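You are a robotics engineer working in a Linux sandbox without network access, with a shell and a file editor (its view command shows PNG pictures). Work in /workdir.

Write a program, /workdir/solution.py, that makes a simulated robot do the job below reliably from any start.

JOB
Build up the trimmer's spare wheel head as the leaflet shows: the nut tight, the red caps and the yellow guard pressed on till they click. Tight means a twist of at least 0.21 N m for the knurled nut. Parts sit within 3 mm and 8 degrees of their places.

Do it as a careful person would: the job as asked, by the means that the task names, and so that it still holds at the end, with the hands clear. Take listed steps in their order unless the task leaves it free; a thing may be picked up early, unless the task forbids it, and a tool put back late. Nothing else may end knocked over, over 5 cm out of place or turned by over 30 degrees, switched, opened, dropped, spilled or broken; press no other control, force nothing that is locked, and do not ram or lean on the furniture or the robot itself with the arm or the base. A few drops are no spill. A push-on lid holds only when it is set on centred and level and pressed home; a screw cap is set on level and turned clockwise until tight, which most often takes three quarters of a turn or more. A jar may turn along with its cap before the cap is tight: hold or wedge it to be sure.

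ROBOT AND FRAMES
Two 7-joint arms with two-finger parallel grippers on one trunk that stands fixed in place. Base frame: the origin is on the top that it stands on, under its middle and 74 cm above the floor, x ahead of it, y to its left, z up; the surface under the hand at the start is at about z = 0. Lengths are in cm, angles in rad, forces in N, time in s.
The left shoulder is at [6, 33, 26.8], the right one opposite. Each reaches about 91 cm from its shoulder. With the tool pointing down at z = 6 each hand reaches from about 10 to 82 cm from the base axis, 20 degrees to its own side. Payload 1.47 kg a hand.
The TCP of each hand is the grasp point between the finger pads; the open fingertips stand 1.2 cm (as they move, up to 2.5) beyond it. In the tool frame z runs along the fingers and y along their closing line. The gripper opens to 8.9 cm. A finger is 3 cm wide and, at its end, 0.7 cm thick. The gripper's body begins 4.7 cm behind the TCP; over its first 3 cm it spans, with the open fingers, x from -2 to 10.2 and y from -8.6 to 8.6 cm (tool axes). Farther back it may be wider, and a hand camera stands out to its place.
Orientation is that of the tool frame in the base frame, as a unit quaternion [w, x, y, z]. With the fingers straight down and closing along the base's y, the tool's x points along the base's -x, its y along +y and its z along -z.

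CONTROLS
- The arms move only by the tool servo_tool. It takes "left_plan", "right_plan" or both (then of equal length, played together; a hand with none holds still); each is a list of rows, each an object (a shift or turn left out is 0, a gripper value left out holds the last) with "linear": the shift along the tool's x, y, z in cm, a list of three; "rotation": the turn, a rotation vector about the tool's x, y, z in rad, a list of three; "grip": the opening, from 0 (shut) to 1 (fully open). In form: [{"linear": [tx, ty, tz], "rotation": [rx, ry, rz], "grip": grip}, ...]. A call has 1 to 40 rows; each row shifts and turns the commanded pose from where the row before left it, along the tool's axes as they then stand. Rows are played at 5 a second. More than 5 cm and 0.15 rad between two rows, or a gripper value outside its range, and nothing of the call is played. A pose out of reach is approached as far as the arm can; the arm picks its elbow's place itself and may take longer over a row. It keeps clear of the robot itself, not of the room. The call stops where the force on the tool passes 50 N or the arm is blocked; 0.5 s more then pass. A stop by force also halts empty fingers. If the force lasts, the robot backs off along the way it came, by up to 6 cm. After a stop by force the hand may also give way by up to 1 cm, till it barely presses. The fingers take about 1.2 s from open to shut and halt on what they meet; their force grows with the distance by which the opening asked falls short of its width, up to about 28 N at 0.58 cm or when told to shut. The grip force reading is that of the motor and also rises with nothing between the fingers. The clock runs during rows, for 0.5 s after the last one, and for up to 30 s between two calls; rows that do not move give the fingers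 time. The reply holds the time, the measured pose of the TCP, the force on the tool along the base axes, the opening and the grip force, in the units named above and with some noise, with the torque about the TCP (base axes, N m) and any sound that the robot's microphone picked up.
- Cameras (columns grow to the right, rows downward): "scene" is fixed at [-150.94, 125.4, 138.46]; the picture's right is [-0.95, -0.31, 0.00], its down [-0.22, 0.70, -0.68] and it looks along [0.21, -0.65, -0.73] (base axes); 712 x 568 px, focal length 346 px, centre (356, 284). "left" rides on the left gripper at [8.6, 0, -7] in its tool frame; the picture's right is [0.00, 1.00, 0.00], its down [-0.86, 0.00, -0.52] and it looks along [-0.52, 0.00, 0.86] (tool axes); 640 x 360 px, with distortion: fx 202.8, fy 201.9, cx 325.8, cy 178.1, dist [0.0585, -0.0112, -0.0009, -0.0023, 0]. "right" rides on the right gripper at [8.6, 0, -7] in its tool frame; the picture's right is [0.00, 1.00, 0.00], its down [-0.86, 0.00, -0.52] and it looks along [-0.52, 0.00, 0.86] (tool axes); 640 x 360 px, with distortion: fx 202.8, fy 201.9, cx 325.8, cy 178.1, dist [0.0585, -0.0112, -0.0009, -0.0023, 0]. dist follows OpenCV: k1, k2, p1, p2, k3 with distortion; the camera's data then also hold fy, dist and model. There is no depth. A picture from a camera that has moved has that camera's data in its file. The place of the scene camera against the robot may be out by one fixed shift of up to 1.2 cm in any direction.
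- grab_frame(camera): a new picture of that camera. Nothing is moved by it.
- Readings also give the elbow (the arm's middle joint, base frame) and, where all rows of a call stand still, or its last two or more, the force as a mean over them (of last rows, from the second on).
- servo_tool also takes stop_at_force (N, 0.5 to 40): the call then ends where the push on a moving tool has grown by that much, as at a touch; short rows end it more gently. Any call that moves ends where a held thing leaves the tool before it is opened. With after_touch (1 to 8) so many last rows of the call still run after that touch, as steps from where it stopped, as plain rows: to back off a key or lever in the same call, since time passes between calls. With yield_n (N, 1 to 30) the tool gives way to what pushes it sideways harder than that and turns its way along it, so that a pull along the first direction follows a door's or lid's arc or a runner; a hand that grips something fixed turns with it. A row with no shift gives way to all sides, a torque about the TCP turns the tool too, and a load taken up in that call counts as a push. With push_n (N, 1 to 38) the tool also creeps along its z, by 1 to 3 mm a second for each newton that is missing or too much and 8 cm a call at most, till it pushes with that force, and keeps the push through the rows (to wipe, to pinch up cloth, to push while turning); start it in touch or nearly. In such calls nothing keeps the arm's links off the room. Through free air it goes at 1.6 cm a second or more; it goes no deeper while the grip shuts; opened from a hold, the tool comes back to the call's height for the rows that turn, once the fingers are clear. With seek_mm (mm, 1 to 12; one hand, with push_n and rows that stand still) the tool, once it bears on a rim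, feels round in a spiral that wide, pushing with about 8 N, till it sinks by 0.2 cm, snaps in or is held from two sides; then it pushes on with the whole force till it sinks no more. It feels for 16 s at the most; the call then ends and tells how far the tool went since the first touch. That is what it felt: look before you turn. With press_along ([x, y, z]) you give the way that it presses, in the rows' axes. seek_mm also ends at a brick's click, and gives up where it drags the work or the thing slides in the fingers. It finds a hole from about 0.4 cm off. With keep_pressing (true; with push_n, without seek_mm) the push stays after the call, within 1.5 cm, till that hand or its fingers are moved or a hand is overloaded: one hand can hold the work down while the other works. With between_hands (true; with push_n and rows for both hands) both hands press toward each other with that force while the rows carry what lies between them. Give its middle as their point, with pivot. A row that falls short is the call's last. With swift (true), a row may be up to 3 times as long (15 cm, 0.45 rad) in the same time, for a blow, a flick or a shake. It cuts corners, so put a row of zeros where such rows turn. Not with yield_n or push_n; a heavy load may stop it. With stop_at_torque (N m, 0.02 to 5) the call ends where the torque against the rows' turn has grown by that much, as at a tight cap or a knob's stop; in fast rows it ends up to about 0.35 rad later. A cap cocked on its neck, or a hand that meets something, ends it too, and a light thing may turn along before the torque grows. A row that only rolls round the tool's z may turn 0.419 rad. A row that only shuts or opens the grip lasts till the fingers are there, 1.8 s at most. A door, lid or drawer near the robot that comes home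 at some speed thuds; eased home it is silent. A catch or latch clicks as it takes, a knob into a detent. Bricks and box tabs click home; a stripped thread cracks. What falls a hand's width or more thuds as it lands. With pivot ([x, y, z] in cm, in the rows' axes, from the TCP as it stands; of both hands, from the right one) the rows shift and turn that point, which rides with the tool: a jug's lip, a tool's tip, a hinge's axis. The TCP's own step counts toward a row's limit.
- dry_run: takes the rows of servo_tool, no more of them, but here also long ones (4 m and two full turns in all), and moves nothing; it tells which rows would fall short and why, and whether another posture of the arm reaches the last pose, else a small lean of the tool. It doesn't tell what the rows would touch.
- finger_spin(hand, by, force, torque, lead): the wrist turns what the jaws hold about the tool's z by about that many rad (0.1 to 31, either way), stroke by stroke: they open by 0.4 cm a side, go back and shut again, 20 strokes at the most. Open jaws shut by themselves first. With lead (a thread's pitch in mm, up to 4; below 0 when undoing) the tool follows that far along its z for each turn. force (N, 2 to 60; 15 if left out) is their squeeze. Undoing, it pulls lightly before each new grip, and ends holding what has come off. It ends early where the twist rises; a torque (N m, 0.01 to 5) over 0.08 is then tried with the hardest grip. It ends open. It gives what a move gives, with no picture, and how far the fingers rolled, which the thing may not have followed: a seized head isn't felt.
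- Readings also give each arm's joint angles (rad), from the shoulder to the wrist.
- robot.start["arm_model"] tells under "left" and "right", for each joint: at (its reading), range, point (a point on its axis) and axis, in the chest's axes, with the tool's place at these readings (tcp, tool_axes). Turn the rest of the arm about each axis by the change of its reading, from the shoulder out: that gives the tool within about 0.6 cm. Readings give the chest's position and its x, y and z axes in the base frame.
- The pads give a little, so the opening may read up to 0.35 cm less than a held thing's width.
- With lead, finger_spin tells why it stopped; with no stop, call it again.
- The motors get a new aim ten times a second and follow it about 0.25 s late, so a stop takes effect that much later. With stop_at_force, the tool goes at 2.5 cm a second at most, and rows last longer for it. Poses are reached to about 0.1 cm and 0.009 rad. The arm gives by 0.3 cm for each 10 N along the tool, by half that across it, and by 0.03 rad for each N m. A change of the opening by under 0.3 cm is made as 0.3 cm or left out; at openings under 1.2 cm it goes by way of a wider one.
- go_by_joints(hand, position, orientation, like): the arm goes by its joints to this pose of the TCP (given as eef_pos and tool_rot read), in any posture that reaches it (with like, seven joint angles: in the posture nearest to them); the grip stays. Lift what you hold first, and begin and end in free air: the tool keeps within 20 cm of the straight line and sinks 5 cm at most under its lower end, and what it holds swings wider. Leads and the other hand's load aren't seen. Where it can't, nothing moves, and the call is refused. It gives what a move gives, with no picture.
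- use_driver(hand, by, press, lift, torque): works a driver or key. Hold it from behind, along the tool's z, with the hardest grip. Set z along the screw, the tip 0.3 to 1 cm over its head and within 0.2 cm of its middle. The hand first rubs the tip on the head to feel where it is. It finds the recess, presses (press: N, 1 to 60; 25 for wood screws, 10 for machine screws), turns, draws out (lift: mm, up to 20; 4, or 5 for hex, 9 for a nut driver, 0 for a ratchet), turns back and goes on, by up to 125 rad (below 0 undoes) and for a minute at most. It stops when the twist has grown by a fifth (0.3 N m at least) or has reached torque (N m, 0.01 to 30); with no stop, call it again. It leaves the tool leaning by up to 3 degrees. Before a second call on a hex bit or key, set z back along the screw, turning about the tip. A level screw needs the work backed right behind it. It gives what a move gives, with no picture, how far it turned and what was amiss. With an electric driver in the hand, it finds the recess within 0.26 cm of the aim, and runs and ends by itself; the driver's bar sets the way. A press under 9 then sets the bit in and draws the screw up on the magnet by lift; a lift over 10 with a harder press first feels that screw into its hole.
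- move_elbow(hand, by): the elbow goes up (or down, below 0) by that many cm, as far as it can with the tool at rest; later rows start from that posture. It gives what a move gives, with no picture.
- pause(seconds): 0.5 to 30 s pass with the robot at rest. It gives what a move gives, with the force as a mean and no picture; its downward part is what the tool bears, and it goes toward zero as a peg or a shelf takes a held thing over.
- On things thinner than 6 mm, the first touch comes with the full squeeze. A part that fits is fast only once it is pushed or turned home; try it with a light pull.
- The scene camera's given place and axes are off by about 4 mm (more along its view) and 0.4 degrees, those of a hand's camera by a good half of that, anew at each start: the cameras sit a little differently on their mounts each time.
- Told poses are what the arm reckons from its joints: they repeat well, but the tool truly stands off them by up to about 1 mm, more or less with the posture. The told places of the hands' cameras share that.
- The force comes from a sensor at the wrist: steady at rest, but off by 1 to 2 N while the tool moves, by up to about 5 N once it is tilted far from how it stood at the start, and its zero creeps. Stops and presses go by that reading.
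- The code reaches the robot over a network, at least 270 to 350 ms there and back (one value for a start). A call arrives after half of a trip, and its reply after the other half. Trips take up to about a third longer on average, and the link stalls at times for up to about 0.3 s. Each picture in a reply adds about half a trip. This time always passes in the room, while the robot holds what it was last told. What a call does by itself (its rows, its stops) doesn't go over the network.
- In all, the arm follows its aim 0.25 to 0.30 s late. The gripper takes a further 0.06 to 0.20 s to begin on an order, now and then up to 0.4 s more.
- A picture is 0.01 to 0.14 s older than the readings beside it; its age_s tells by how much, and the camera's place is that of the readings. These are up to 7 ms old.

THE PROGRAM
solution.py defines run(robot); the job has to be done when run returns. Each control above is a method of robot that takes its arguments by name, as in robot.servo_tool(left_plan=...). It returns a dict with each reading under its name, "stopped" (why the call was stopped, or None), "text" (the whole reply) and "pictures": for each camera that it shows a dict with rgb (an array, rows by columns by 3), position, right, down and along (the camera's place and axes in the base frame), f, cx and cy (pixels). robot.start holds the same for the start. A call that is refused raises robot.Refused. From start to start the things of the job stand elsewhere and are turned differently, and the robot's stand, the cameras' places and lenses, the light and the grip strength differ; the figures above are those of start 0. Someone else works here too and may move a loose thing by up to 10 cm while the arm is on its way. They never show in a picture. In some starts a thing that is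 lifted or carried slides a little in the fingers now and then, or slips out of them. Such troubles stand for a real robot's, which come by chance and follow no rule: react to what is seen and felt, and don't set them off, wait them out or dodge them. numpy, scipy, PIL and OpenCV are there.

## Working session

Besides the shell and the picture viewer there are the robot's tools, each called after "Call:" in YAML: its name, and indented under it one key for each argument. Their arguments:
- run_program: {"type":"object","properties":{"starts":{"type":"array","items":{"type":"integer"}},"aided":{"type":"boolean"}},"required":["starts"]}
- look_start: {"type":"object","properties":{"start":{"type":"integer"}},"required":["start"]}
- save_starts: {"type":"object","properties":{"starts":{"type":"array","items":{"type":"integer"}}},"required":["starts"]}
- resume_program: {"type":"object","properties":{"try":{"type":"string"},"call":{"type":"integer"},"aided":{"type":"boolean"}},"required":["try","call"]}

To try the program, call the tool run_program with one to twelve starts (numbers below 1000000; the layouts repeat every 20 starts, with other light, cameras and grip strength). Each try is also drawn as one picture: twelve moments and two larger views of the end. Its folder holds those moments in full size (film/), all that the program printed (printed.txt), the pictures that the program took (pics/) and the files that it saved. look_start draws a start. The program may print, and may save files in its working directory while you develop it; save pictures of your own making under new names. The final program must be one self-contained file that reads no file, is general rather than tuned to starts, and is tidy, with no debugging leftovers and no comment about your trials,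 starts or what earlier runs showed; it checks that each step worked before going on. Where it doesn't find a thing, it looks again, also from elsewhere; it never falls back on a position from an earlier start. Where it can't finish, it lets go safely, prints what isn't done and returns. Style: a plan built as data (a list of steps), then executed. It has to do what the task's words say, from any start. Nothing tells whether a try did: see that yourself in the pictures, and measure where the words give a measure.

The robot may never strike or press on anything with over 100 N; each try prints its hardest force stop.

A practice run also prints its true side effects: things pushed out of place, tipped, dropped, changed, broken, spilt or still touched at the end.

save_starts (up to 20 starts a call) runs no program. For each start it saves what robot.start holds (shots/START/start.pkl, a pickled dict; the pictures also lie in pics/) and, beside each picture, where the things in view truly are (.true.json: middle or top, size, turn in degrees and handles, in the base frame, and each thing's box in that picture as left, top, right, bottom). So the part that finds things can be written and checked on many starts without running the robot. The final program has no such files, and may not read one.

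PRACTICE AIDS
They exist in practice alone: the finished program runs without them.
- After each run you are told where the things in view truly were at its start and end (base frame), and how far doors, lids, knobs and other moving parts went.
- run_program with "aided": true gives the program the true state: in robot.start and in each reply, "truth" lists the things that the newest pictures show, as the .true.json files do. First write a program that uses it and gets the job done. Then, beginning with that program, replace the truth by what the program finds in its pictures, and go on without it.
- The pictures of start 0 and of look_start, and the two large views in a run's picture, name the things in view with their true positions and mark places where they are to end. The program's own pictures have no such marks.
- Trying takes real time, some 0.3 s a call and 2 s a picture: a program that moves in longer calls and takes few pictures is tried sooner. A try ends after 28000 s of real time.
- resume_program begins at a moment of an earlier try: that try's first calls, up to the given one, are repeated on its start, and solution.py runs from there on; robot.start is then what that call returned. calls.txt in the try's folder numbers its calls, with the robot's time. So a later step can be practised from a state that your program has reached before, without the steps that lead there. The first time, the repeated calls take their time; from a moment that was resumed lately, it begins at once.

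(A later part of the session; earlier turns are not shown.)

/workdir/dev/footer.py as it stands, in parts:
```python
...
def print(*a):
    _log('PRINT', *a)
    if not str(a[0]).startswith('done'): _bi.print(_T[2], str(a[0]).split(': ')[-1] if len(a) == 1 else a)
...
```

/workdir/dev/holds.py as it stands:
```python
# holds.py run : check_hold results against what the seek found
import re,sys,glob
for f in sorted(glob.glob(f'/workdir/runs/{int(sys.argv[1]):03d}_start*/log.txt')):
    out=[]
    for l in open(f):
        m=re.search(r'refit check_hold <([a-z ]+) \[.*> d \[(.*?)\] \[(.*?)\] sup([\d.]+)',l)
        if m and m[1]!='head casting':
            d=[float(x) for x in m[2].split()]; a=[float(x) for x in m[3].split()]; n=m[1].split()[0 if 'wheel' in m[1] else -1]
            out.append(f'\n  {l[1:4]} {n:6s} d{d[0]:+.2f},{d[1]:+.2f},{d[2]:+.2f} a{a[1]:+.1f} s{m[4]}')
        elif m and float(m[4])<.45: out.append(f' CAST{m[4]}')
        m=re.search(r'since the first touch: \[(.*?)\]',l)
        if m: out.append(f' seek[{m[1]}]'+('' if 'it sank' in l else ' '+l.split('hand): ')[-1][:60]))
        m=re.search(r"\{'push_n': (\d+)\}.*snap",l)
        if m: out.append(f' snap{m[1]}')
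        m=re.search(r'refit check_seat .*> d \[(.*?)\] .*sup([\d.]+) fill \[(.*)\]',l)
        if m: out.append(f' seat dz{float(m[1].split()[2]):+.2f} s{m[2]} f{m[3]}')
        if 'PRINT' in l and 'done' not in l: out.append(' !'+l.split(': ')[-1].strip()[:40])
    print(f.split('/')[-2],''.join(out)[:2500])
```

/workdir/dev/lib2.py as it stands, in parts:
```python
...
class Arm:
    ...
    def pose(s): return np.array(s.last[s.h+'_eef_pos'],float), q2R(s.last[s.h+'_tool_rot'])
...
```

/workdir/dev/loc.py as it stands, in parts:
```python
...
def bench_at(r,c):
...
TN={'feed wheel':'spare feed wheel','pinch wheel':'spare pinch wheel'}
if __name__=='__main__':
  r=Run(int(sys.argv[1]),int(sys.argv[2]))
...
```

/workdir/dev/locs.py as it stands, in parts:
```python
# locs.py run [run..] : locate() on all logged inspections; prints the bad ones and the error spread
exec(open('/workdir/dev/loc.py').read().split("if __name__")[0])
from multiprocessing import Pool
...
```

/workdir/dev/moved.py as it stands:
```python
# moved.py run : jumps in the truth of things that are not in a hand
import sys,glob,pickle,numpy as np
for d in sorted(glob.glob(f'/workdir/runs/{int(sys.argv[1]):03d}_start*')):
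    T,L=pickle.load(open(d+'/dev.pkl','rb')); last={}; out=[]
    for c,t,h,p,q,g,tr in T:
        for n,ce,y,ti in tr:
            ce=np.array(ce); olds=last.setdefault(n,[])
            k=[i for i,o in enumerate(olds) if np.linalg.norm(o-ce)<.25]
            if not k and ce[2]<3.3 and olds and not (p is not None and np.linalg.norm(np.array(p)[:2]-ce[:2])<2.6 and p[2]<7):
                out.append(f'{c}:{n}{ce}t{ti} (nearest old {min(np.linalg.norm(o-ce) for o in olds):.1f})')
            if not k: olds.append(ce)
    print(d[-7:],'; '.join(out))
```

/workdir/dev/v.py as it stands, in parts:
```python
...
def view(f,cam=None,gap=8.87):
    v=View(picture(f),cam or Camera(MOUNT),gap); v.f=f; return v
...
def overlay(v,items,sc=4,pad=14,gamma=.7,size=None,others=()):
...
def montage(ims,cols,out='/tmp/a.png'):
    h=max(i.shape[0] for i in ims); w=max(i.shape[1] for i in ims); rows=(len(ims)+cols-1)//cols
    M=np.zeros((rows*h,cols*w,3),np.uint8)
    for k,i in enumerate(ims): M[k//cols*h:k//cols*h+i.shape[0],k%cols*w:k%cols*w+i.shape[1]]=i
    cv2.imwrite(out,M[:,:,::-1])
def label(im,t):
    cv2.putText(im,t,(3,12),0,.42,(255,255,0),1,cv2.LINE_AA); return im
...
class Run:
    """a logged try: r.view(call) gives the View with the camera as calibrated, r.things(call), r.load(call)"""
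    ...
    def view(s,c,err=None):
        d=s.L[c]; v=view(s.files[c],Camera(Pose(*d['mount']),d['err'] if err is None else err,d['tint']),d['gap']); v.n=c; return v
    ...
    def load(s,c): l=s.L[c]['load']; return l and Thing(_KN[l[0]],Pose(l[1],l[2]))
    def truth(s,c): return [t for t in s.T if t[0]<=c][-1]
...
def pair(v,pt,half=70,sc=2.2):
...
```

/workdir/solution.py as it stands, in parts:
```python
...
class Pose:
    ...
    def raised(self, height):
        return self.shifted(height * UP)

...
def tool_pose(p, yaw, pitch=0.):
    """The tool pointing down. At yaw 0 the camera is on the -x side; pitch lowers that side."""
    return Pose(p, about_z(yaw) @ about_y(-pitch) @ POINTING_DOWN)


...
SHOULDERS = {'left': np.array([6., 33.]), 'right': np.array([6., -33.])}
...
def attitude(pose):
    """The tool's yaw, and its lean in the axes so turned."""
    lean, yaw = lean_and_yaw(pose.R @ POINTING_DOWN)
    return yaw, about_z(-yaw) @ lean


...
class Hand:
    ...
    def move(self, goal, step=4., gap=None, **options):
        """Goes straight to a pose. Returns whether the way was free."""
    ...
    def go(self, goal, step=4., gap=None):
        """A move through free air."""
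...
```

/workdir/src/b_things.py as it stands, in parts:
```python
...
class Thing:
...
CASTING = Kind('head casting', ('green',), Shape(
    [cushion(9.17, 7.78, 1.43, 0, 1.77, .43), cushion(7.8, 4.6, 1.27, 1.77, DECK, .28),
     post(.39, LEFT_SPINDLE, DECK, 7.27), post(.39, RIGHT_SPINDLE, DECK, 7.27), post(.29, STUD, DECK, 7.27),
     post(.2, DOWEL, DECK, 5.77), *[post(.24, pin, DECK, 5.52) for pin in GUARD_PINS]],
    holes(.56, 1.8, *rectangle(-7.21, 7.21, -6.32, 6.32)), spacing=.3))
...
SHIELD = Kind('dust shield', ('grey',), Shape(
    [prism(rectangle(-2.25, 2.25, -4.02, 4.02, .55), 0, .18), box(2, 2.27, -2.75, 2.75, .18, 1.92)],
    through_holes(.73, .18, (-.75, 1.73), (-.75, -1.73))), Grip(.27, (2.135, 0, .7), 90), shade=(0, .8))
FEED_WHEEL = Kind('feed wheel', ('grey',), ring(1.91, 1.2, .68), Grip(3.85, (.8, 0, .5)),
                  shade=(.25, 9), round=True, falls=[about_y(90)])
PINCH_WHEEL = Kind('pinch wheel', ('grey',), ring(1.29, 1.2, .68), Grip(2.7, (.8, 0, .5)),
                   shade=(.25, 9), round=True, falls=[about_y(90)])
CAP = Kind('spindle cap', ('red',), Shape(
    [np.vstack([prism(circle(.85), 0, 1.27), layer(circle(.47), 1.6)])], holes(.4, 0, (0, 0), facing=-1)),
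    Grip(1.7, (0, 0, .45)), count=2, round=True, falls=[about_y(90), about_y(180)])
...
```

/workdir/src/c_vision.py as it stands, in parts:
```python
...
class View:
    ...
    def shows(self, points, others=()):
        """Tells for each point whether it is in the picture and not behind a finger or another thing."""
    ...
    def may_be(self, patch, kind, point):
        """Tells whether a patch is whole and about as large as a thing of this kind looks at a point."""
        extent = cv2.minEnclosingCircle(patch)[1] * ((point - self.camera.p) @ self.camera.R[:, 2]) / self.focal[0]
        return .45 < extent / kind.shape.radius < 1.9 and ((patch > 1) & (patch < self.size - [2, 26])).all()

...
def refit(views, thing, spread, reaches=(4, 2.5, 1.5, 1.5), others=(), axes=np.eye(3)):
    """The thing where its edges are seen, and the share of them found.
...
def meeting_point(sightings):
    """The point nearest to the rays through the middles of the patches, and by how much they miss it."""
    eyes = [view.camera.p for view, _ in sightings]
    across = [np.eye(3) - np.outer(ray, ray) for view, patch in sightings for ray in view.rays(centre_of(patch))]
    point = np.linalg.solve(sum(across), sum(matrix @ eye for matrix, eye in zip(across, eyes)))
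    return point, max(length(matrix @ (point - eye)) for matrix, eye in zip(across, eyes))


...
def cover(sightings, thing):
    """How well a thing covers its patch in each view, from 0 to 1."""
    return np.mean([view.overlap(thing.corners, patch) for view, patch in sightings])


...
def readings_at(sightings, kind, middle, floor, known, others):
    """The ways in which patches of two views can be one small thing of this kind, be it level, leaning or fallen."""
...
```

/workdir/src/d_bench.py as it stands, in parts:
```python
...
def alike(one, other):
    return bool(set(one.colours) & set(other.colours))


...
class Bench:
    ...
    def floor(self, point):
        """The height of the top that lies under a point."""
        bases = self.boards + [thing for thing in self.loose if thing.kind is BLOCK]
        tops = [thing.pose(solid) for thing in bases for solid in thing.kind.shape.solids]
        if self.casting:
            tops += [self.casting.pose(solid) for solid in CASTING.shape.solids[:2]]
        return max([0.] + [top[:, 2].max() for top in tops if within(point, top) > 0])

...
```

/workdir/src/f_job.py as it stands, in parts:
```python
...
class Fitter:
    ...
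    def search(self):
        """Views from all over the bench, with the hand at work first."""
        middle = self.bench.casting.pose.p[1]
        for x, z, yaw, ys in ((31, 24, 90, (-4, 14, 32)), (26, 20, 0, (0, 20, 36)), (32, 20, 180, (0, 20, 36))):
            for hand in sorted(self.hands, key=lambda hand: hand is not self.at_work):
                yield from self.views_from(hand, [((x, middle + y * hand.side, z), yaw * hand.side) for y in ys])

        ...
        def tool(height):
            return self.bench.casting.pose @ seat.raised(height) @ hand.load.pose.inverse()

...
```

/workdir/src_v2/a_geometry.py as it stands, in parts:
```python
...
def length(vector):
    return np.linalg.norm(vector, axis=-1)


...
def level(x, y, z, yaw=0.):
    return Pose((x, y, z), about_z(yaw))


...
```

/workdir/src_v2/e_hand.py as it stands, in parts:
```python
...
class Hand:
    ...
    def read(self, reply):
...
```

```bash
cd /workdir && python - <<'EOF'
import pickle,glob,json
for L in range(20):
    T=json.load(open(f'/workdir/runs/{8+L//10:03d}_start{L}/truth.json')); print(L,[t['centre'][:2] for t in T if t['name']=='head casting'][0],end='; ')
EOF
echo; python dev/moved.py 15; python dev/holds.py 15 | grep -v "^start" | awk '{print}' | grep -E "start|!|seek|s0\.[0-3]" | cut -c1-200
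```

```text
0 [33.0, 7.0]; 1 [33.0, -3.0]; 2 [28.0, 12.0]; 3 [28.0, 2.0]; 4 [33.0, 7.0]; 5 [33.0, -8.0]; 6 [33.0, 7.0]; 7 [33.0, 7.0]; 8 [33.0, 7.0]; 9 [33.0, -3.0]; 10 [28.0, 2.0]; 11 [28.0, 2.0]; 12 [33.0, 2.0]; 13 [28.0, -3.0]; 14 [33.0, -3.0]; 15 [33.0, -3.0]; 16 [28.0, 2.0]; 17 [33.0, 7.0]; 18 [28.0, 2.0]; 19 [33.0, 7.0]; 
start61 1:spindle cap[32.8 22.1  1.7]t0 (nearest old 59.5); 10:flanged bush[24.6 30.7  1.9]t0 (nearest old 69.7); 113:spindle cap[25.1 25.8  1.7]t0 (nearest old 8.5)
start62 1:flanged bush[ 26.3 -11.    1.9]t0 (nearest old 42.9); 10:spindle cap[24.5 45.5  1.7]t0 (nearest old 68.6); 326:knurled nut[39.6 64.   1.4]t90 (nearest old 52.8)
start63 1:spindle cap[23.8 34.7  1.7]t0 (nearest old 65.0); 19:flanged bush[ 20.3 -33.4   1.9]t0 (nearest old 44.0)
start65 7:spindle cap[28.7 23.8  1.7]t0 (nearest old 60.6); 10:flanged bush[18.3  4.5  1. ]t0 (nearest old 47.1)
start67 1:flanged bush[ 33.6 -18.9   1.9]t0 (nearest old 46.8); 1:spindle cap[31.7 33.5  1.7]t0 (nearest old 53.7); 53:spindle cap[ 41.6 -24.2   1.7]t0 (nearest old 5.4)
start70 1:flanged bush[ 29.9 -33.2   1.9]t0 (nearest old 54.6); 1:spindle cap[22.2 34.3  1.7]t0 (nearest old 65.7); 146:spare feed wheel[ 23.2 -21.4   1.5]t0 (nearest old 4.4); 147:spare feed wheel[ 24.1 -20.2   1.5]t0 (nearest old 1.5)
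start71 1:flanged bush[ 28.4 -28.3   1.9]t0 (nearest old 42.8); 13:spindle cap[ 20.5 -19.5   1.7]t0 (nearest old 54.4); 83:spare pinch wheel[ 29.2 -20.8   1.5]t0 (nearest old 6.5); 84:spare pinch wheel[ 27.5 -18.6   1.5]t0 (nearest old 2.8)
start73 1:flanged bush[ 30.3 -37.1   1.9]t0 (nearest old 47.0); 13:spindle cap[ 21.7 -28.7   1.7]t0 (nearest old 60.2); 299:knurled nut[ 31.  -32.    1.7]t0 (nearest old 1.8); 300:knurled nut[ 25.6 -36.3   1.7]t0 (nearest old 6.9)
start74 1:spindle cap[28.1 25.9  1.7]t0 (nearest old 58.3); 10:flanged bush[21.3 27.9  1.9]t0 (nearest old 66.9); 51:flanged bush[ 38.1 -35.3   1.9]t0 (nearest old 1.5); 52:flanged bush[ 36.2 -30.2   1.9]t0 (nearest old 5.4)
start75 1:flanged bush[ 26.  -28.8   1.9]t0 (nearest old 43.1); 1:spindle cap[31.2 31.4  1.7]t0 (nearest old 63.5); 82:flanged bush[40.5  8.3  1. ]t0 (nearest old 5.5); 83:flanged bush[37.6  7.8  1. ]t0 (nearest old 2.9)
start78 10:spindle cap[20.3 34.4  1.7]t0 (nearest old 62.0); 19:flanged bush[ 22.9 -33.1   1.9]t0 (nearest old 69.7); 242:spare pinch wheel[ 27.  -19.2   1.5]t0 (nearest old 4.0); 266:spare pinch wheel[ 27.  -11.9   0.6]t0 (nearest old 7.4); 379:edge guide[24.7 15.7  0.8]t0 (nearest old 12.7); 418:edge guide[28.1 45.4  0.8]t0 (nearest old 0.6)
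start79 1:flanged bush[ 25.2 -26.5   1.9]t0 (nearest old 42.1); 1:spindle cap[30.8 33.6  1.7]t0 (nearest old 50.0); 219:spindle cap[ 25.6 -22.7   1.7]t0 (nearest old 6.6); 220:spindle cap[ 25.6 -23.    1.7]t0 (nearest old 0.3)
015_start61 
   61 bush   d-0.14,-0.01,-0.01 a-1.1 s0.85 seek[-0.08, 0.05, -0.05] seat dz-0.07 s0.77 f0.55
   92 bush   d-0.08,+0.01,+0.00 a-0.2 s0.61 seat dz-0.08 s0.73 f0.64 !the dust shield slipped out of the finge
  361 guard  d+0.12,+0.07,+0.06 a-0.2 s0.80 seek[0.05, 0.14, 0.0] [366  836.2]    l servo 3 {'push_n': 10, 'seek_mm': 4, 'pres snap30
015_start62 
  296 nut    d-0.04,+0.01,-0.01 a-0.2 s0.86 !the knurled nut did not come tight !no knurled nut was where it had been see !the knurled nut was not found !the knurled nut was not found !the knurled nut
015_start63 
   67 bush   d-0.01,-0.05,+0.01 a-1.4 s0.79 seek[-0.05, 0.02, -0.03] seat dz+0.01 s0.61 f0.55
015_start65 
   88 bush   d-0.09,+0.03,-0.00 a-1.5 s0.77 seek[-0.06, 0.01, -0.06] seat dz-0.03 s0.68 f0.52
  198 cap    d-0.04,+0.01,+0.00 a+0.2 s0.72 seek[-0.11, -0.09, -0.11]
  335 guard  d-0.20,+0.10,-0.05 a-1.8 s0.75 seek[0.16, 0.1, -0.77] snap20
015_start67 
  230 cap    d+0.00,+0.03,+0.01 a-0.1 s0.57 seek[-0.09, 0.02, 0.02] snap20
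015_start70 
  101 bush   d+0.02,+0.01,+0.01 a-0.4 s0.61 seek[-0.09, 0.23, -2.76] seat dz+0.02 s0.51 f0.46
  126 shield d-0.06,-0.01,+0.01 a-0.5 s0.55 seat dz+0.00 s0.46 f0.72 !the feed wheel was not between the finge
  380 guard  d-0.09,-0.03,+0.03 a-1.8 s0.64 seek[0.13, 0.03, -0.77] snap30
015_start71 
   91 bush   d-0.06,-0.05,-0.00 a-1.1 s0.68 seek[-0.04, -0.09, -0.1] seat dz-0.02 s0.62 f0.6
015_start73 
  114 bush   d-0.11,+0.02,-0.01 a-0.4 s0.57 seat dz-0.10 s0.39 f0.57
  283 guide  d+0.06,+0.03,-0.01 a-0.1 s0.64 CAST0.44 seek[-0.02, 0.0, -0.05] [289  458.9]    l servo 3 {'push_n': 10, 'seek_mm': 4, 'pres seat dz+0.04 s0.72 f0.82
  371 guard  d-0.16,-0.01,-0.04 a-1.4 s0.55 seek[0.17, 0.03, -0.79] snap38
015_start74  !the flanged bush was not between the fin
   80 bush   d-0.03,-0.04,+0.00 a-0.3 s0.66 CAST0.43 seek[-0.01, -0.11, -0.24] seat dz+0.01 s0.48 f0.62
  127 bush   d-0.04,-0.03,-0.00 a+0.7 s0.56 CAST0.41 seat dz+0.03 s0.54 f0.44 !no dust shield was where it had been see !no dust shield was where it had been see
  367 feed   d-0.04,+0.01,+0.01 a-3.1 s0.52 seat dz+0.06 s0.74 f0.86 !the pinch wheel slipped out of the finge
  472 cap    d-0.07,-0.04,-0.01 a-0.5 s0.44 CAST0.44 seek[-0.1, 0.06, -0.11]
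  561 guard  d+0.04,-0.04,+0.02 a-1.3 s0.58 seek[-0.18, -0.07, -0.85] snap20
015_start75 
   59 bush   d+0.01,+0.01,+0.00 a-0.4 s0.50 CAST0.36 seat dz-0.01 s0.53 f0.61 !the flanged bush was not between the fin
  276 cap    d+0.16,-0.00,+0.02 a-0.6 s0.49 snap20 !the spindle cap was not between the fing
  353 guide  d+0.20,+0.04,+0.05 a+4.4 s0.58 seek[-0.28, 0.04, -2.76] seat dz-0.03 s0.73 f0.81
015_start78 
  163 feed   d-0.07,-0.04,+0.00 a+0.6 s0.63 seat dz+0.05 s0.61 f0.69 !no pinch wheel was where it had been see !the pinch wheel was not between the fing !the pinch wheel slipped out of the finge
  349 cap    d-0.01,-0.00,+0.00 a-0.6 s0.61 snap20 !the edge guide slipped out of the finger !the edge guide slipped out of the finger
  439 guide  d-0.14,-0.06,-0.01 a+0.5 s0.70 seat dz+0.07 s0.73 f0.83 !the knurled nut slipped out of the finge
  509 guard  d+0.02,-0.04,-0.04 a-0.4 s0.56 seek[0.09, -0.02, -0.77] snap20
015_start79 
  197 cap    d-0.03,+0.06,-0.00 a-0.2 s0.68 snap20 !the spindle cap was not between the fing
  332 guard  d-0.11,+0.05,-0.02 a-1.8 s0.68 seek[0.14, 0.01, -0.77] snap20
```

```bash
cd /workdir && f(){ awk -F'[][ ]+' -v a=$2 -v b=$3 '$2>=a && $2<=b' runs/015_start$1/log.txt | grep -v -E "servo| look$" | sed -E 's/board\[[^]]*\]t0s[0-9.]+ //g' | cut -c1-250; }; f 74 134 152; echo ...; f 74 205 226; echo; f 78 168 176; echo; f 75 296 304
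```

```text
[136  203.1]    note cpu1.2 nut[ 26.3 -25.5]t0s0.77 feed[ 30.8 -37.8]t0s0.69 pinch[ 36.  -25.7]t0s0.66 cap[ 27.1 -32.5]t0s0.65 feed[ 25.8 -25.9]t0s0.37 guide[25.3 20.5]t0s0.77 cap[28.1 26.3]t0s0.71 guard[35.9 28.1]t0s0.67 shield[34.7 21.9]t5s0.54 nut
[136  203.1] > inspect [left <dust shield [34.711 21.843  0.851] y96.9 t4.7 s0.54>]
[143  212.3]    note cpu0.7 nut[ 26.3 -25.5]t0s0.77 feed[ 30.8 -37.8]t0s0.69 pinch[ 36.  -25.7]t0s0.66 cap[ 27.1 -32.5]t0s0.65 feed[ 25.8 -25.9]t0s0.37 guide[25.3 20.5]t0s0.77 cap[28.1 26. ]t0s0.74 guard[35.8 27.8]t0s0.60 block[37.3 18.4]t0s0.50 shie
[143  212.3]    note cpu0.9 nut[ 26.3 -25.5]t0s0.77 feed[ 30.8 -37.8]t0s0.69 pinch[ 36.  -25.7]t0s0.66 cap[ 27.1 -32.5]t0s0.65 feed[ 25.8 -25.9]t0s0.37 block[37.3 18.4]t0s0.50 cap[28.1 25.9]t0s0.77 guide[25.3 20.2]t0s0.76 guard[35.8 27.8]t0s0.58 shie
[143  212.3] < inspect [<dust shield [34.524 21.03   1.411] y94.4 t12.2 s0.55> [v140 v143]] cpu2.9 
[143  212.3] > inspect [right <dust shield [34.711 21.843  0.851] y96.9 t4.7 s0.54>]
[151  230.9]    note cpu1.0 nut[ 26.3 -25.5]t0s0.77 feed[ 30.8 -37.8]t0s0.69 pinch[ 36.  -25.7]t0s0.66 cap[ 27.1 -32.5]t0s0.65 feed[ 25.8 -25.9]t0s0.37 block[37.3 18.4]t0s0.50 shield[34.5 21.2]t12s0.55 guide[25.2 20.3]t0s0.81 cap[28. 26.]t0s0.74 guar
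[151  230.9]    note cpu1.0 nut[ 26.3 -25.5]t0s0.77 feed[ 30.8 -37.8]t0s0.69 pinch[ 36.  -25.7]t0s0.66 cap[ 27.1 -32.5]t0s0.65 feed[ 25.8 -25.9]t0s0.37 block[37.3 18.4]t0s0.50 guard[35.7 27.8]t0s0.69 cap[28. 26.]t0s0.75 guide[25.2 20.3]t0s0.75 shield
[151  230.9] PRINT dust shield over the bushes, lip at the back: no dust shield was where it had been seen
[151  230.9] > empty_hand []
[152  235.8] < empty_hand None cpu0.0 
...
[206  314.2]    note cpu0.9 nut[ 26.6 -25.4]t0s0.77 cap[ 27.4 -32.5]t0s0.77 pinch[ 36.3 -25.6]t0s0.75 feed[ 31.1 -37.8]t0s0.73 guard[35.8 27.8]t0s0.80 guide[25.4 20.3]t0s0.77 cap[28.2 26. ]t0s0.69 nut[37.7 17.6]t0s0.42 shield[34.4 21.4]t8s0.34
[209  317.7]    note cpu0.7 nut[ 26.6 -25.4]t0s0.77 cap[ 27.4 -32.5]t0s0.77 pinch[ 36.3 -25.6]t0s0.75 feed[ 31.1 -37.8]t0s0.73 guard[35.9 27.8]t0s0.81 guide[25.4 20.2]t0s0.79 cap[28.2 25.9]t0s0.70 nut[37.5 18. ]t0s0.42 shield[34.5 20.9]t10s0.36
[209  317.7] > inspect [left <dust shield [34.541 20.695  0.888] y96.3 t10.3 s0.36>]
[215  324.9]    note cpu0.8 nut[ 26.6 -25.4]t0s0.77 cap[ 27.4 -32.5]t0s0.77 pinch[ 36.3 -25.6]t0s0.75 feed[ 31.1 -37.8]t0s0.73 guard[35.9 27.8]t0s0.83 cap[28.2 25.9]t0s0.77 guide[25.3 20.2]t0s0.76 nut[37.5 18. ]t0s0.38 shield[34.4 21.2]t14s0.33
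[215  324.9]    note cpu0.7 nut[ 26.6 -25.4]t0s0.77 cap[ 27.4 -32.5]t0s0.77 pinch[ 36.3 -25.6]t0s0.75 feed[ 31.1 -37.8]t0s0.73 guide[25.4 20.3]t0s0.85 guard[35.9 27.8]t0s0.77 cap[28.2 26. ]t0s0.75 nut[37.1 18.2]t0s0.39 shield[34.6 21.2]t13s0.31
[215  324.9] < inspect [<dust shield [34.591 21.102  1.507] y95.2 t18.8 s0.54> [v212 v215]] cpu2.7 
[215  324.9] > inspect [right <dust shield [34.541 20.695  0.888] y96.3 t10.3 s0.36>]
[224  350.3]    note cpu0.8 nut[ 26.6 -25.4]t0s0.77 cap[ 27.4 -32.5]t0s0.77 pinch[ 36.3 -25.6]t0s0.75 feed[ 31.1 -37.8]t0s0.73 guide[25.4 20.3]t0s0.85 guard[35.9 27.8]t0s0.77 shield[34.5 21.4]t19s0.54 cap[28.  25.9]t0s0.80 block[37.  18.3]t0s0.44
[224  350.3]    note cpu1.1 nut[ 26.6 -25.4]t0s0.77 cap[ 27.4 -32.5]t0s0.77 pinch[ 36.3 -25.6]t0s0.75 feed[ 31.1 -37.8]t0s0.73 shield[34.5 21.4]t19s0.54 guide[25.2 20.3]t0s0.76 cap[28. 26.]t0s0.76 guard[35.7 27.7]t0s0.72 nut[37.6 18. ]t0s0.37
[224  350.3] PRINT dust shield over the bushes, lip at the back: no dust shield was where it had been seen
[224  350.3] > empty_hand []
[225  354.3] < empty_hand None cpu0.0 

[169  285.6]      refit check_seat <feed wheel [28.011  3.355  5.243] y0.2 t1.7 s1.00> d [0.006 0.015 0.047] [-1.1 -1.4  0. ] sup0.61 fill [0.69]
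[169  285.6] < check_seat None cpu0.0 
[169  285.6] < do None cpu2.7 
[169  285.6] PRINT done: feed wheel on the left bush
[169  285.6] > do [pinch wheel on the right ]
[169  285.6] > inspect [right <pinch wheel [ 32.508 -20.523   0.9  ] y-6.9 t0.0 s0.63>]
[175  292.7]    note cpu0.3 nut[ 17.5 -65. ]t90s0.37 guide[25.3 28.4]t0s0.84 cap[20.2 34.4]t0s0.83 guard[31.4 35.1]t0s0.69 cap[ 26.2 -27.4]t0s0.77 nut[ 33.7 -26.4]t0s0.71 pinch[ 32.5 -20.5]t0s0.71
[175  292.7]    note cpu0.2 nut[ 17.5 -65. ]t90s0.37 guide[25.3 28.4]t0s0.84 cap[20.2 34.4]t0s0.83 guard[31.4 35.1]t0s0.69 pinch[ 32.5 -20.5]t0s0.71 cap[ 26.2 -27.4]t0s0.81 nut[ 33.7 -26.3]t0s0.78
[175  292.7] PRINT pinch wheel on the right bush: no pinch wheel was where it had been seen
[175  292.7] > empty_hand []
[176  295.7] < empty_hand None cpu0.0 

[297  478.1]    note cpu0.1 guard[32.1 42. ]t0s1.00 block[39.6 21.1]t0s0.72 guide[29.4 24.5]t0s0.86 nut[ 31.7 -26.5]t0s0.68 cap[ 35.8 -32. ]t0s0.66
[297  478.1]    note cpu0.2 guard[32.1 42. ]t0s1.00 block[39.6 21.1]t0s0.72 guide[29.4 24.5]t0s0.86 nut[ 31.7 -26.6]t0s0.72 cap[ 35.8 -31.9]t0s0.65
[297  478.1] < inspect [<spindle cap [ 35.783 -31.935   0.925] y-0.1 t0.3 s0.66> [v294 v297]] cpu1.0 
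[300  482.3] > close_on [right <spindle cap [ 35.783 -31.935   0.925] y-0.1 t0.3 s0.66> G(T([ 35.79 -31.92   3.9 ] y-150.1 l[ 0.2 -0.2]) gap3.3 sd0True c0.1) [v294 v297]]
[303  486.0]      refit close_on <spindle cap [ 35.773 -31.916   0.928] y-0.1 t0.3 s0.66> d [-0.01   0.019  0.002] [-0. -0.  0.] sup0.22 fill [1.0]
[303  486.0] PRINT red cap pressed on the right spindle: the spindle cap was not between the fingers
[303  486.0] > empty_hand []
[304  488.3] < empty_hand None cpu0.0 
[304  488.3] > inspect [right <spindle cap [ 35.783 -31.935   0.925] y-0.1 t0.3 s0.66>]
```

```bash
cd /workdir && cat > /tmp/s.py <<'EOF'
exec(open('/workdir/dev/loc.py').read().split("if __name__")[0])
ims=[]
for st,c,kind,p in ((74,151,SHIELD,(34.5,21.3,2.4)),(74,215,SHIELD,(34.5,21.3,2.4)),(78,175,PINCH_WHEEL,(32.5,-20.5,1.5))):
    r=Run(15,st); cs=[x for x in r.calls if x<=c][-2:]
    B=bench_at(r,cs[0]); vs=[r.view(c) for c in cs]
    for v in vs: ims+=pair(v,p,70,1.9)
    others=[t for t in B.things if t.kind is CASTING or t.kind.grip and not alike(t.kind,kind)]
    for k in (SHIELD,PINCH_WHEEL,FEED_WHEEL):
      if k not in B.wanted: continue
      for patches in product(*[B.patches(v,k) for v in vs]):
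        s=list(zip(vs,patches)); m,miss=meeting_point(s)
        if length(m-p)<4 and miss<2:
            print(st,cs,k.name,m,round(miss,2),[v.may_be(p,k,m) for v,p in s])
            if k is kind:
              for t in sorted(readings_at(s,k,m,min(B.floor(m),m[2]),B.loose,others),key=lambda t:-t.score)[:2]: print('   ',t.middle,f'y{t.pose.yaw:.0f} t{t.pose.tilt:.0f} s{t.score:.2f} cov{cover(s,t):.2f}')
r=Run(15,75); v=r.view(303); ims+=[overlay(v,[(CAP.shape,level(35.783,-31.935,.925))],size=266),pair(v,(35.8,-31.9,1.7),70,1.9)[0]]
montage(ims,4)
EOF
python /tmp/s.py
```

```text
74 [148, 151] dust shield [34.453 22.282  0.23 ] 1.39 [np.True_, np.True_]
    [34.506 21.32   2.367] y94 t13 s0.42 cov0.67
    [34.492 21.321  2.394] y95 t12 s0.42 cov0.67
74 [212, 215] dust shield [34.586 20.838  0.242] 0.12 [np.True_, np.True_]
    [34.523 21.41   2.395] y95 t19 s0.54 cov0.84
    [34.522 21.411  2.397] y95 t19 s0.53 cov0.84
74 [212, 215] pinch wheel [34.586 20.838  0.242] 0.12 [np.False_, np.False_]
74 [212, 215] feed wheel [34.586 20.838  0.242] 0.12 [np.False_, np.False_]
78 [172, 175] pinch wheel [ 32.601 -22.038   1.768] 1.38 [np.True_, np.False_]
    [ 32.546 -20.554   1.48 ] y-20 t0 s0.46 cov0.55
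    [ 32.545 -20.563   1.465] y-13 t1 s0.43 cov0.55
```

View /tmp/a.png

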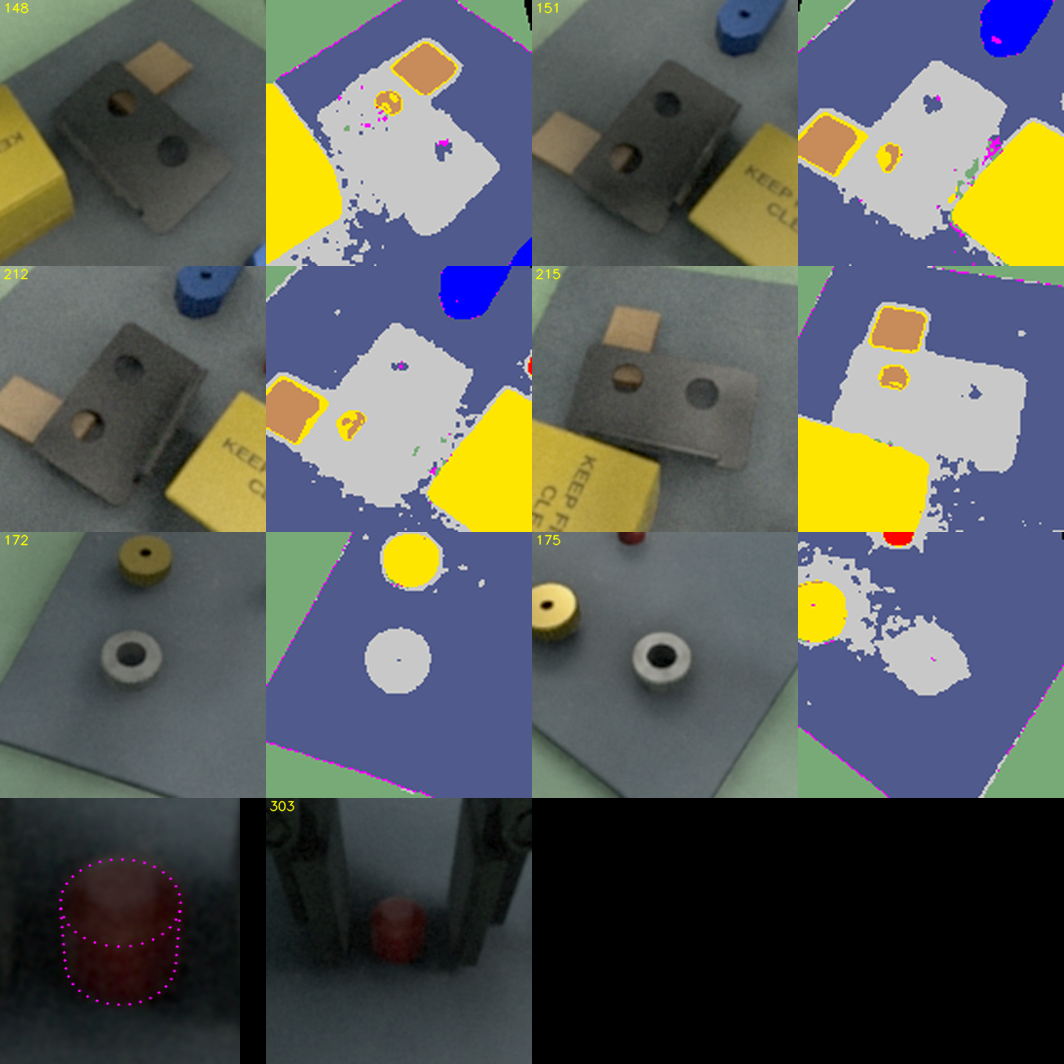

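```bash
cd /workdir && cp solution.py /tmp/sol_015.py && cat src/[a-e]_*.py > solution.py && cat >> solution.py <<'EOF'

def run(robot):
    robot.start.setdefault('pictures', {})
    for h in SHOULDERS:
        if h not in robot.start['pictures']:
            robot.start['pictures'][h] = robot.grab_frame(camera=h)['pictures'][h]
    hand = Hand(robot, 'right'); last = {}
    rd = hand.read
    def read(r): last.update(r); return rd(r)
    hand.read = read
    def show(t, r=None):
        r = r or last
        print(t, hand.pose.p.round(2), round(attitude(hand.pose)[0]), np.round(r['right_joint angles'], 2).tolist(), r['right_elbow'], [l[:150] for l in r['text'].split('\n') if 'reach' in l or 'elbow went' in l or 'posture' in l])
    show('start', robot.start); print('left', robot.start['left_joint angles'])
    hand.go(hand.pose.raised(7.3)); show('up')
    for p in ((28, -6), (25, 3), (22.3, 11.35)):
        hand.move(tool_pose((*p, 12.7), -104.6), 2.5); show('on')
    hand.move(tool_pose((22.25, 11.4, 11.3), -104.6), 1); show('low')
    for by in (3, -3):
        hand.read(robot.move_elbow(hand='right', by=by)); show(f'elbow{by}')
        hand.move(tool_pose((22.25, 11.4, 11.3), -104.6), 1); show('low')
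    hand.move(tool_pose((26, 0, 20), -104.6), 2.5); show('back')
    q = np.array(last['right_joint angles']); like = q.copy(); like[0] -= np.pi * np.sign(q[0]); like[1] *= -1; like[2] -= np.pi * np.sign(q[2])
    t0 = last['time']
    hand.read(robot.go_by_joints(hand='right', position=last['right_eef_pos'], orientation=last['right_tool_rot'], like=like.tolist())); show(f'joints {last["time"]-t0:.1f}')
    hand.move(tool_pose((22.25, 11.4, 14), -104.6), 2.5); show('on')
    hand.move(tool_pose((22.25, 11.4, 11.3), -104.6), 1); show('low')
    for p in ((28, -6), (30, -20), (29, -48), (30, -20), (28, -6), (22.3, 11.35)):
        hand.move(tool_pose((*p, 16), -104.6), 4); show('on')
EOF
```

```text
(no output)
```

Call:
resume_program:
  try: "015_start62"
  call: 291

```text
start 62: the program crashed; ended at 497 s after 13 calls; force stops 0; side effects: head nut is still touched; picture: runs/016_start62/film.png
truly, at the start (base frame, cm): flanged bush middle [40.2, 29.6, 1.0], turned -80.0 degrees; flanged bush middle [26.3, -11.0, 1.9], turned -173.0 degrees; dust shield middle [28.4, 38.5, 2.3], turned -178.0 degrees; spare pinch wheel middle [31.8, -10.1, 1.5], turned -85.0 degrees; edge guide middle [20.8, 37.3, 1.7], turned 31.0 degrees; spindle cap middle [27.7, -23.0, 1.7], turned 99.0 degrees; knurled nut middle [30.4, -14.9, 1.7], turned -158.0 degrees; finger guard middle [31.7, 46.7, 3.1], turned -90.0 degrees; wheel head leaflet middle [53.0, 7.2, 13.3], turned -89.0 degrees; wheel board middle [26.9, -16.6, 0.5], turned -85.0 degrees; head casting middle [28.0, 12.0, 3.7], turned -90.0 degrees; guard board middle [27.0, 40.5, 0.8], turned -90.0 degrees
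truly, at the end (base frame, cm): dust shield middle [28.7, 11.8, 6.0], turned -90.0 degrees; spare feed wheel middle [28.1, 13.5, 5.9], turned 21.0 degrees; spare pinch wheel middle [28.0, 10.0, 5.9], turned -86.0 degrees; edge guide middle [23.3, 11.4, 5.4], turned -90.0 degrees; spindle cap middle [28.0, 10.0, 7.4], turned 151.0 degrees; knurled nut middle [25.9, 0.0, 17.9], turned -148.0 degrees; finger guard middle [31.7, 46.7, 3.1], turned -90.0 degrees; head casting middle [28.0, 12.0, 3.7], turned -90.0 degrees; guard board middle [27.0, 40.5, 0.8], turned -90.0 degrees; wheel board middle [26.9, -16.6, 0.5], turned -85.0 degrees; wheel head leaflet middle [53.0, 7.2, 13.3], turned -89.0 degrees
start [ 30.39 -14.78   5.42] -115 [1.86, -0.61, -1.36, 2.76, -0.93, 0.78, 0.18] [15.52, -46.7, 51.5] []
left [0.991, -1.553, -0.827, 2.485, -0.93, 1.986, -1.093]
up [ 30.36 -14.85  12.67] -115 [1.71, -0.8, -1.06, 2.7, -0.8, 1.08, 0.13] [13.18, -51.5, 49.0] []
on [28.07 -5.86 12.66] -105 [2.08, -0.6, -1.17, 2.57, -0.69, 0.96, 0.11] [17.48, -43.71, 52.1] []
on [25.04  2.97 12.73] -105 [2.52, -0.37, -1.41, 2.4, -0.48, 0.86, 0.13] [16.9, -34.5, 54.51] []
on [22.29 11.4  12.68] -105 [3.06, -0.77, -1.66, 2.12, -0.88, 1.13, 0.52] [27.1, -29.4, 47.5] []
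low [22.3  11.3  11.43] -105 [3.06, -1.04, -1.57, 2.11, -1.1, 1.3, 0.65] [31.6, -29.9, 41.68] []
elbow3 [22.33 11.27 11.34] -105 [3.06, -0.98, -1.6, 2.11, -1.06, 1.26, 0.63] [30.92, -29.8, 42.89] []
low [22.33 11.28 11.34] -105 [3.06, -0.99, -1.6, 2.11, -1.07, 1.26, 0.63] [30.92, -29.8, 42.89] []
elbow-3 [22.32 11.28 11.35] -105 [3.06, -1.06, -1.57, 2.1, -1.12, 1.32, 0.65] [31.8, -29.89, 41.2] []
low [22.43 11.32 11.35] -105 [3.06, -1.06, -1.57, 2.1, -1.12, 1.32, 0.65] [31.8, -29.89, 41.2] []
back [25.89 -0.   20.07] -105 [2.57, -1.08, -1.18, 2.3, -0.96, 1.51, 0.49] [29.6, -42.39, 42.3] []
Traceback (most recent call last):
  File "solution.py", line 1084, in run
    hand.read(robot.go_by_joints(hand='right', position=last['right_eef_pos'], orientation=last['right_tool_rot'], like=like.tolist())); show(f'joints {last["time"]-t0:.1f}')
              ~~~~~~~~~~~~~~~~~~^^^^^^^^^^^^^^^^^^^^^^^^^^^^^^^^^^^^^^^^^^^^^^^^^^^^^^^^^^^^^^^^^^^^^^^^^^^^^^^^^^^^^^^^^^^^^^^^^^^^^^
Refused: it found no way there; nothing moved
```

```bash
cd /workdir && grep -h -o -E "'[^']*(snap|click|thud|crack)[^']*'|\"[^\"]*(snap|click|thud|crack)[^\"]*\"" runs/01[45]_*/log.txt | sed -E 's/-?[0-9.]+/N/g' | sort | uniq -c | sort -rn | head; grep -h -o -E "since the first touch[^']*'" runs/015_*/log.txt | sed -E 's/-?[0-9.]+/N/g' | sort | uniq -c | head -3;  grep -h "seek_mm" runs/015_*/log.txt | sed -E 's/.*j7 [-0-9.]+ //; s/-?[0-9.]+/N/g' | cut -c1-200 | sort | uniq -c | sort -rn | head -5
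cat > dev/placeerr.py <<'EOF'
# placeerr.py run.. : believed against true offset of the held part from the casting, after check_hold
exec(open('/workdir/dev/v.py').read())
TN={'feed wheel':'spare feed wheel','pinch wheel':'spare pinch wheel'}
res={}
for d in [d for a in sys.argv[1:] for d in sorted(glob.glob(f'/workdir/runs/{int(a):03d}_start*'))]:
    run,st=int(d.split('/')[-1][:3]),int(d.split('start')[-1]); r=Run(run,st)
    for l,l2 in zip(r.log,r.log[1:]):
        m=re.search(r'refit check_hold <([a-z ]+) \[(.*?)\] y(\S+) t(\S+) .*> d \[(.*?)\] \[(.*?)\]',l); m2=re.search(r'refit check_hold <head casting \[(.*?)\]',l2)
        if m and m2 and m[1]!='head casting':
            c=int(l[1:4]); v=r.view(c); ld=r.load(c); exp=Thing(ld.kind,v.tool@ld.pose)
            held,_=refit([v],exp,[.1,.03,.03,.01,.05,.01],(6,4,2.5,1.5,1.5),axes=v.tool.R)
            T=r.truth(c)[6]; tp=[t for t in T if t[0]==TN.get(m[1],m[1]) and length(np.array(t[1])-held.middle)<1]; tc=[t for x in r.T for t in x[6] if t[0]=='head casting'][0]
            if tp:
                ce=np.array([float(x) for x in m2[1].split()])-tc[1]; ce[2]=0
                res.setdefault(m[1],[]).append([*(held.middle-tp[0][1]-ce),*((held.middle-tp[0][1]-ce)@v.tool.R),*((exp.middle-tp[0][1]-ce)@v.tool.R)[:1],float(m[6].split()[1]),tp[0][3]])
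for k,a in res.items(): a=np.array(a); print(f'{k:13s}',len(a),'base',a.mean(0)[:2].round(2),a.std(0)[:2].round(2),'tool',a.mean(0)[3:6].round(2),a.std(0)[3:6].round(2),'unfitted x',a.mean(0)[6].round(2),a.std(0)[6].round(2),'pitch',a[:,7].mean().round(1),np.abs(a[:,7]).max(),'true tilt max',a[:,8].max())
EOF
python dev/placeerr.py 14 15
```

```text
     47 'heard: snap'
      1 'heard: thud, thud'
     18 since the first touch: [N, N, N]'
     11 ['the left tool went since the first touch: [N, N, N]', 'stopped in row N (left hand): it sank and bears again, or is held from two sides; the commanded pose is now the measured one', ('M', [N, N, N])
      3 ['the right tool went since the first touch: [N, N, N]', 'stopped in row N (right hand): it sank and bears again, or is held from two sides; the commanded pose is now the measured one', ('M', [N, N, N
      2 ['the left tool went since the first touch: [N, N, N]', ('M', [N, N, N])]
      1 ['the right tool went since the first touch: [N, N, N]', 'heard: snap', 'stopped in row N (right hand): it sank and bears again, or is held from two sides; the commanded pose is now the measured one',
      1 ['the left tool went since the first touch: [N, N, N]', 'heard: snap', 'stopped in row N (left hand): it sank and bears again, or is held from two sides; the commanded pose is now the measured one', (
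flanged bush  40 base [0.01 0.  ] [0.05 0.09] tool [0.01 0.02 0.01] [0.09 0.04 0.06] unfitted x -0.0 0.12 pitch -0.8 2.3 true tilt max 1.0
dust shield   17 base [-0.   -0.05] [0.03 0.05] tool [ 0.05 -0.   -0.05] [0.05 0.03 0.06] unfitted x 0.04 0.11 pitch 0.1 1.3 true tilt max 1.0
feed wheel    17 base [ 0.01 -0.02] [0.04 0.06] tool [0.02 0.02 0.03] [0.04 0.05 0.06] unfitted x -0.01 0.09 pitch -0.0 3.1 true tilt max 1.0
pinch wheel   16 base [ 0.03 -0.  ] [0.03 0.04] tool [ 0.02  0.03 -0.03] [0.04 0.04 0.06] unfitted x 0.01 0.08 pitch 0.7 3.6 true tilt max 179.0
spindle cap   32 base [0.01 0.  ] [0.06 0.06] tool [-0.    0.01 -0.02] [0.05 0.06 0.06] unfitted x -0.02 0.11 pitch 0.1 1.9 true tilt max 1.0
edge guide    16 base [-0.06  0.  ] [0.08 0.04] tool [ 0.04  0.   -0.03] [0.09 0.04 0.08] unfitted x -0.0 0.14 pitch 0.7 4.4 true tilt max 4.0
knurled nut   16 base [ 0.01 -0.  ] [0.04 0.04] tool [-0.    0.01 -0.02] [0.04 0.03 0.05] unfitted x -0.01 0.08 pitch -0.3 2.1 true tilt max 4.0
finger guard  15 base [-0.01 -0.03] [0.11 0.04] tool [ 0.03  0.01 -0.02] [0.1  0.05 0.07] unfitted x -0.01 0.16 pitch -0.2 2.3 true tilt max 3.0
```

```bash
cd /workdir && cat > /tmp/s.py <<'EOF'
exec(open('/workdir/dev/v.py').read())
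for L in range(20):
    T=json.load(open(f'/workdir/runs/{8+L//10:03d}_start{L}/truth.json')); x=[(t['name'],t['tilt']) for t in T if t['tilt']>20]
    if x: print(L,x,end='; ')
ims=[]
for st in (74,78):
    r=Run(15,st); prev=None
    for t in r.T:
        for x in t[6]:
            if 'pinch' in x[0] and x[3]!=prev and (prev is None or abs(x[3]-prev)>8): print('\n',st,t[0],x,end=''); prev=x[3]
    n={0:0,1:0}
    for c in r.calls:
        for x in r.truth(c)[6]:
            if 'pinch' in x[0] and x[1][2]<2:
                v=r.view(c); k=int(x[3]>90)
                if length(v.camera.p-x[1])<20 and v.shows(np.array([x[1]]))[0] and n[k]<3 and st==74: n[k]+=1; ims.append(label(pair(v,x[1],30,5)[0],f'      tilt {x[3]}'))
montage(ims,3)
EOF
python /tmp/s.py; ls /tmp/*.png start0/ | head -30
```

```text
6 [('flanged bush', 101)]; 16 [('flanged bush', 101)]; 18 [('flanged bush', 101)]; 
 74 1 ('spare pinch wheel', [36.2, -25.6, 1.5], -159.0, 0)
 74 409 ('spare pinch wheel', [33.2, -13.4, 0.6], -159.0, 180)
 78 1 ('spare pinch wheel', [32.5, -20.5, 1.5], -90.0, 0)/tmp/a.png
/tmp/b.png
/tmp/c.png
/tmp/d_bush.png
/tmp/d_cap.png
/tmp/d_feed.png
/tmp/d_guard.png
/tmp/d_guide.png
/tmp/d_nut.png
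/tmp/d_pinch.png
/tmp/d_shield.png

start0/:
pics
```

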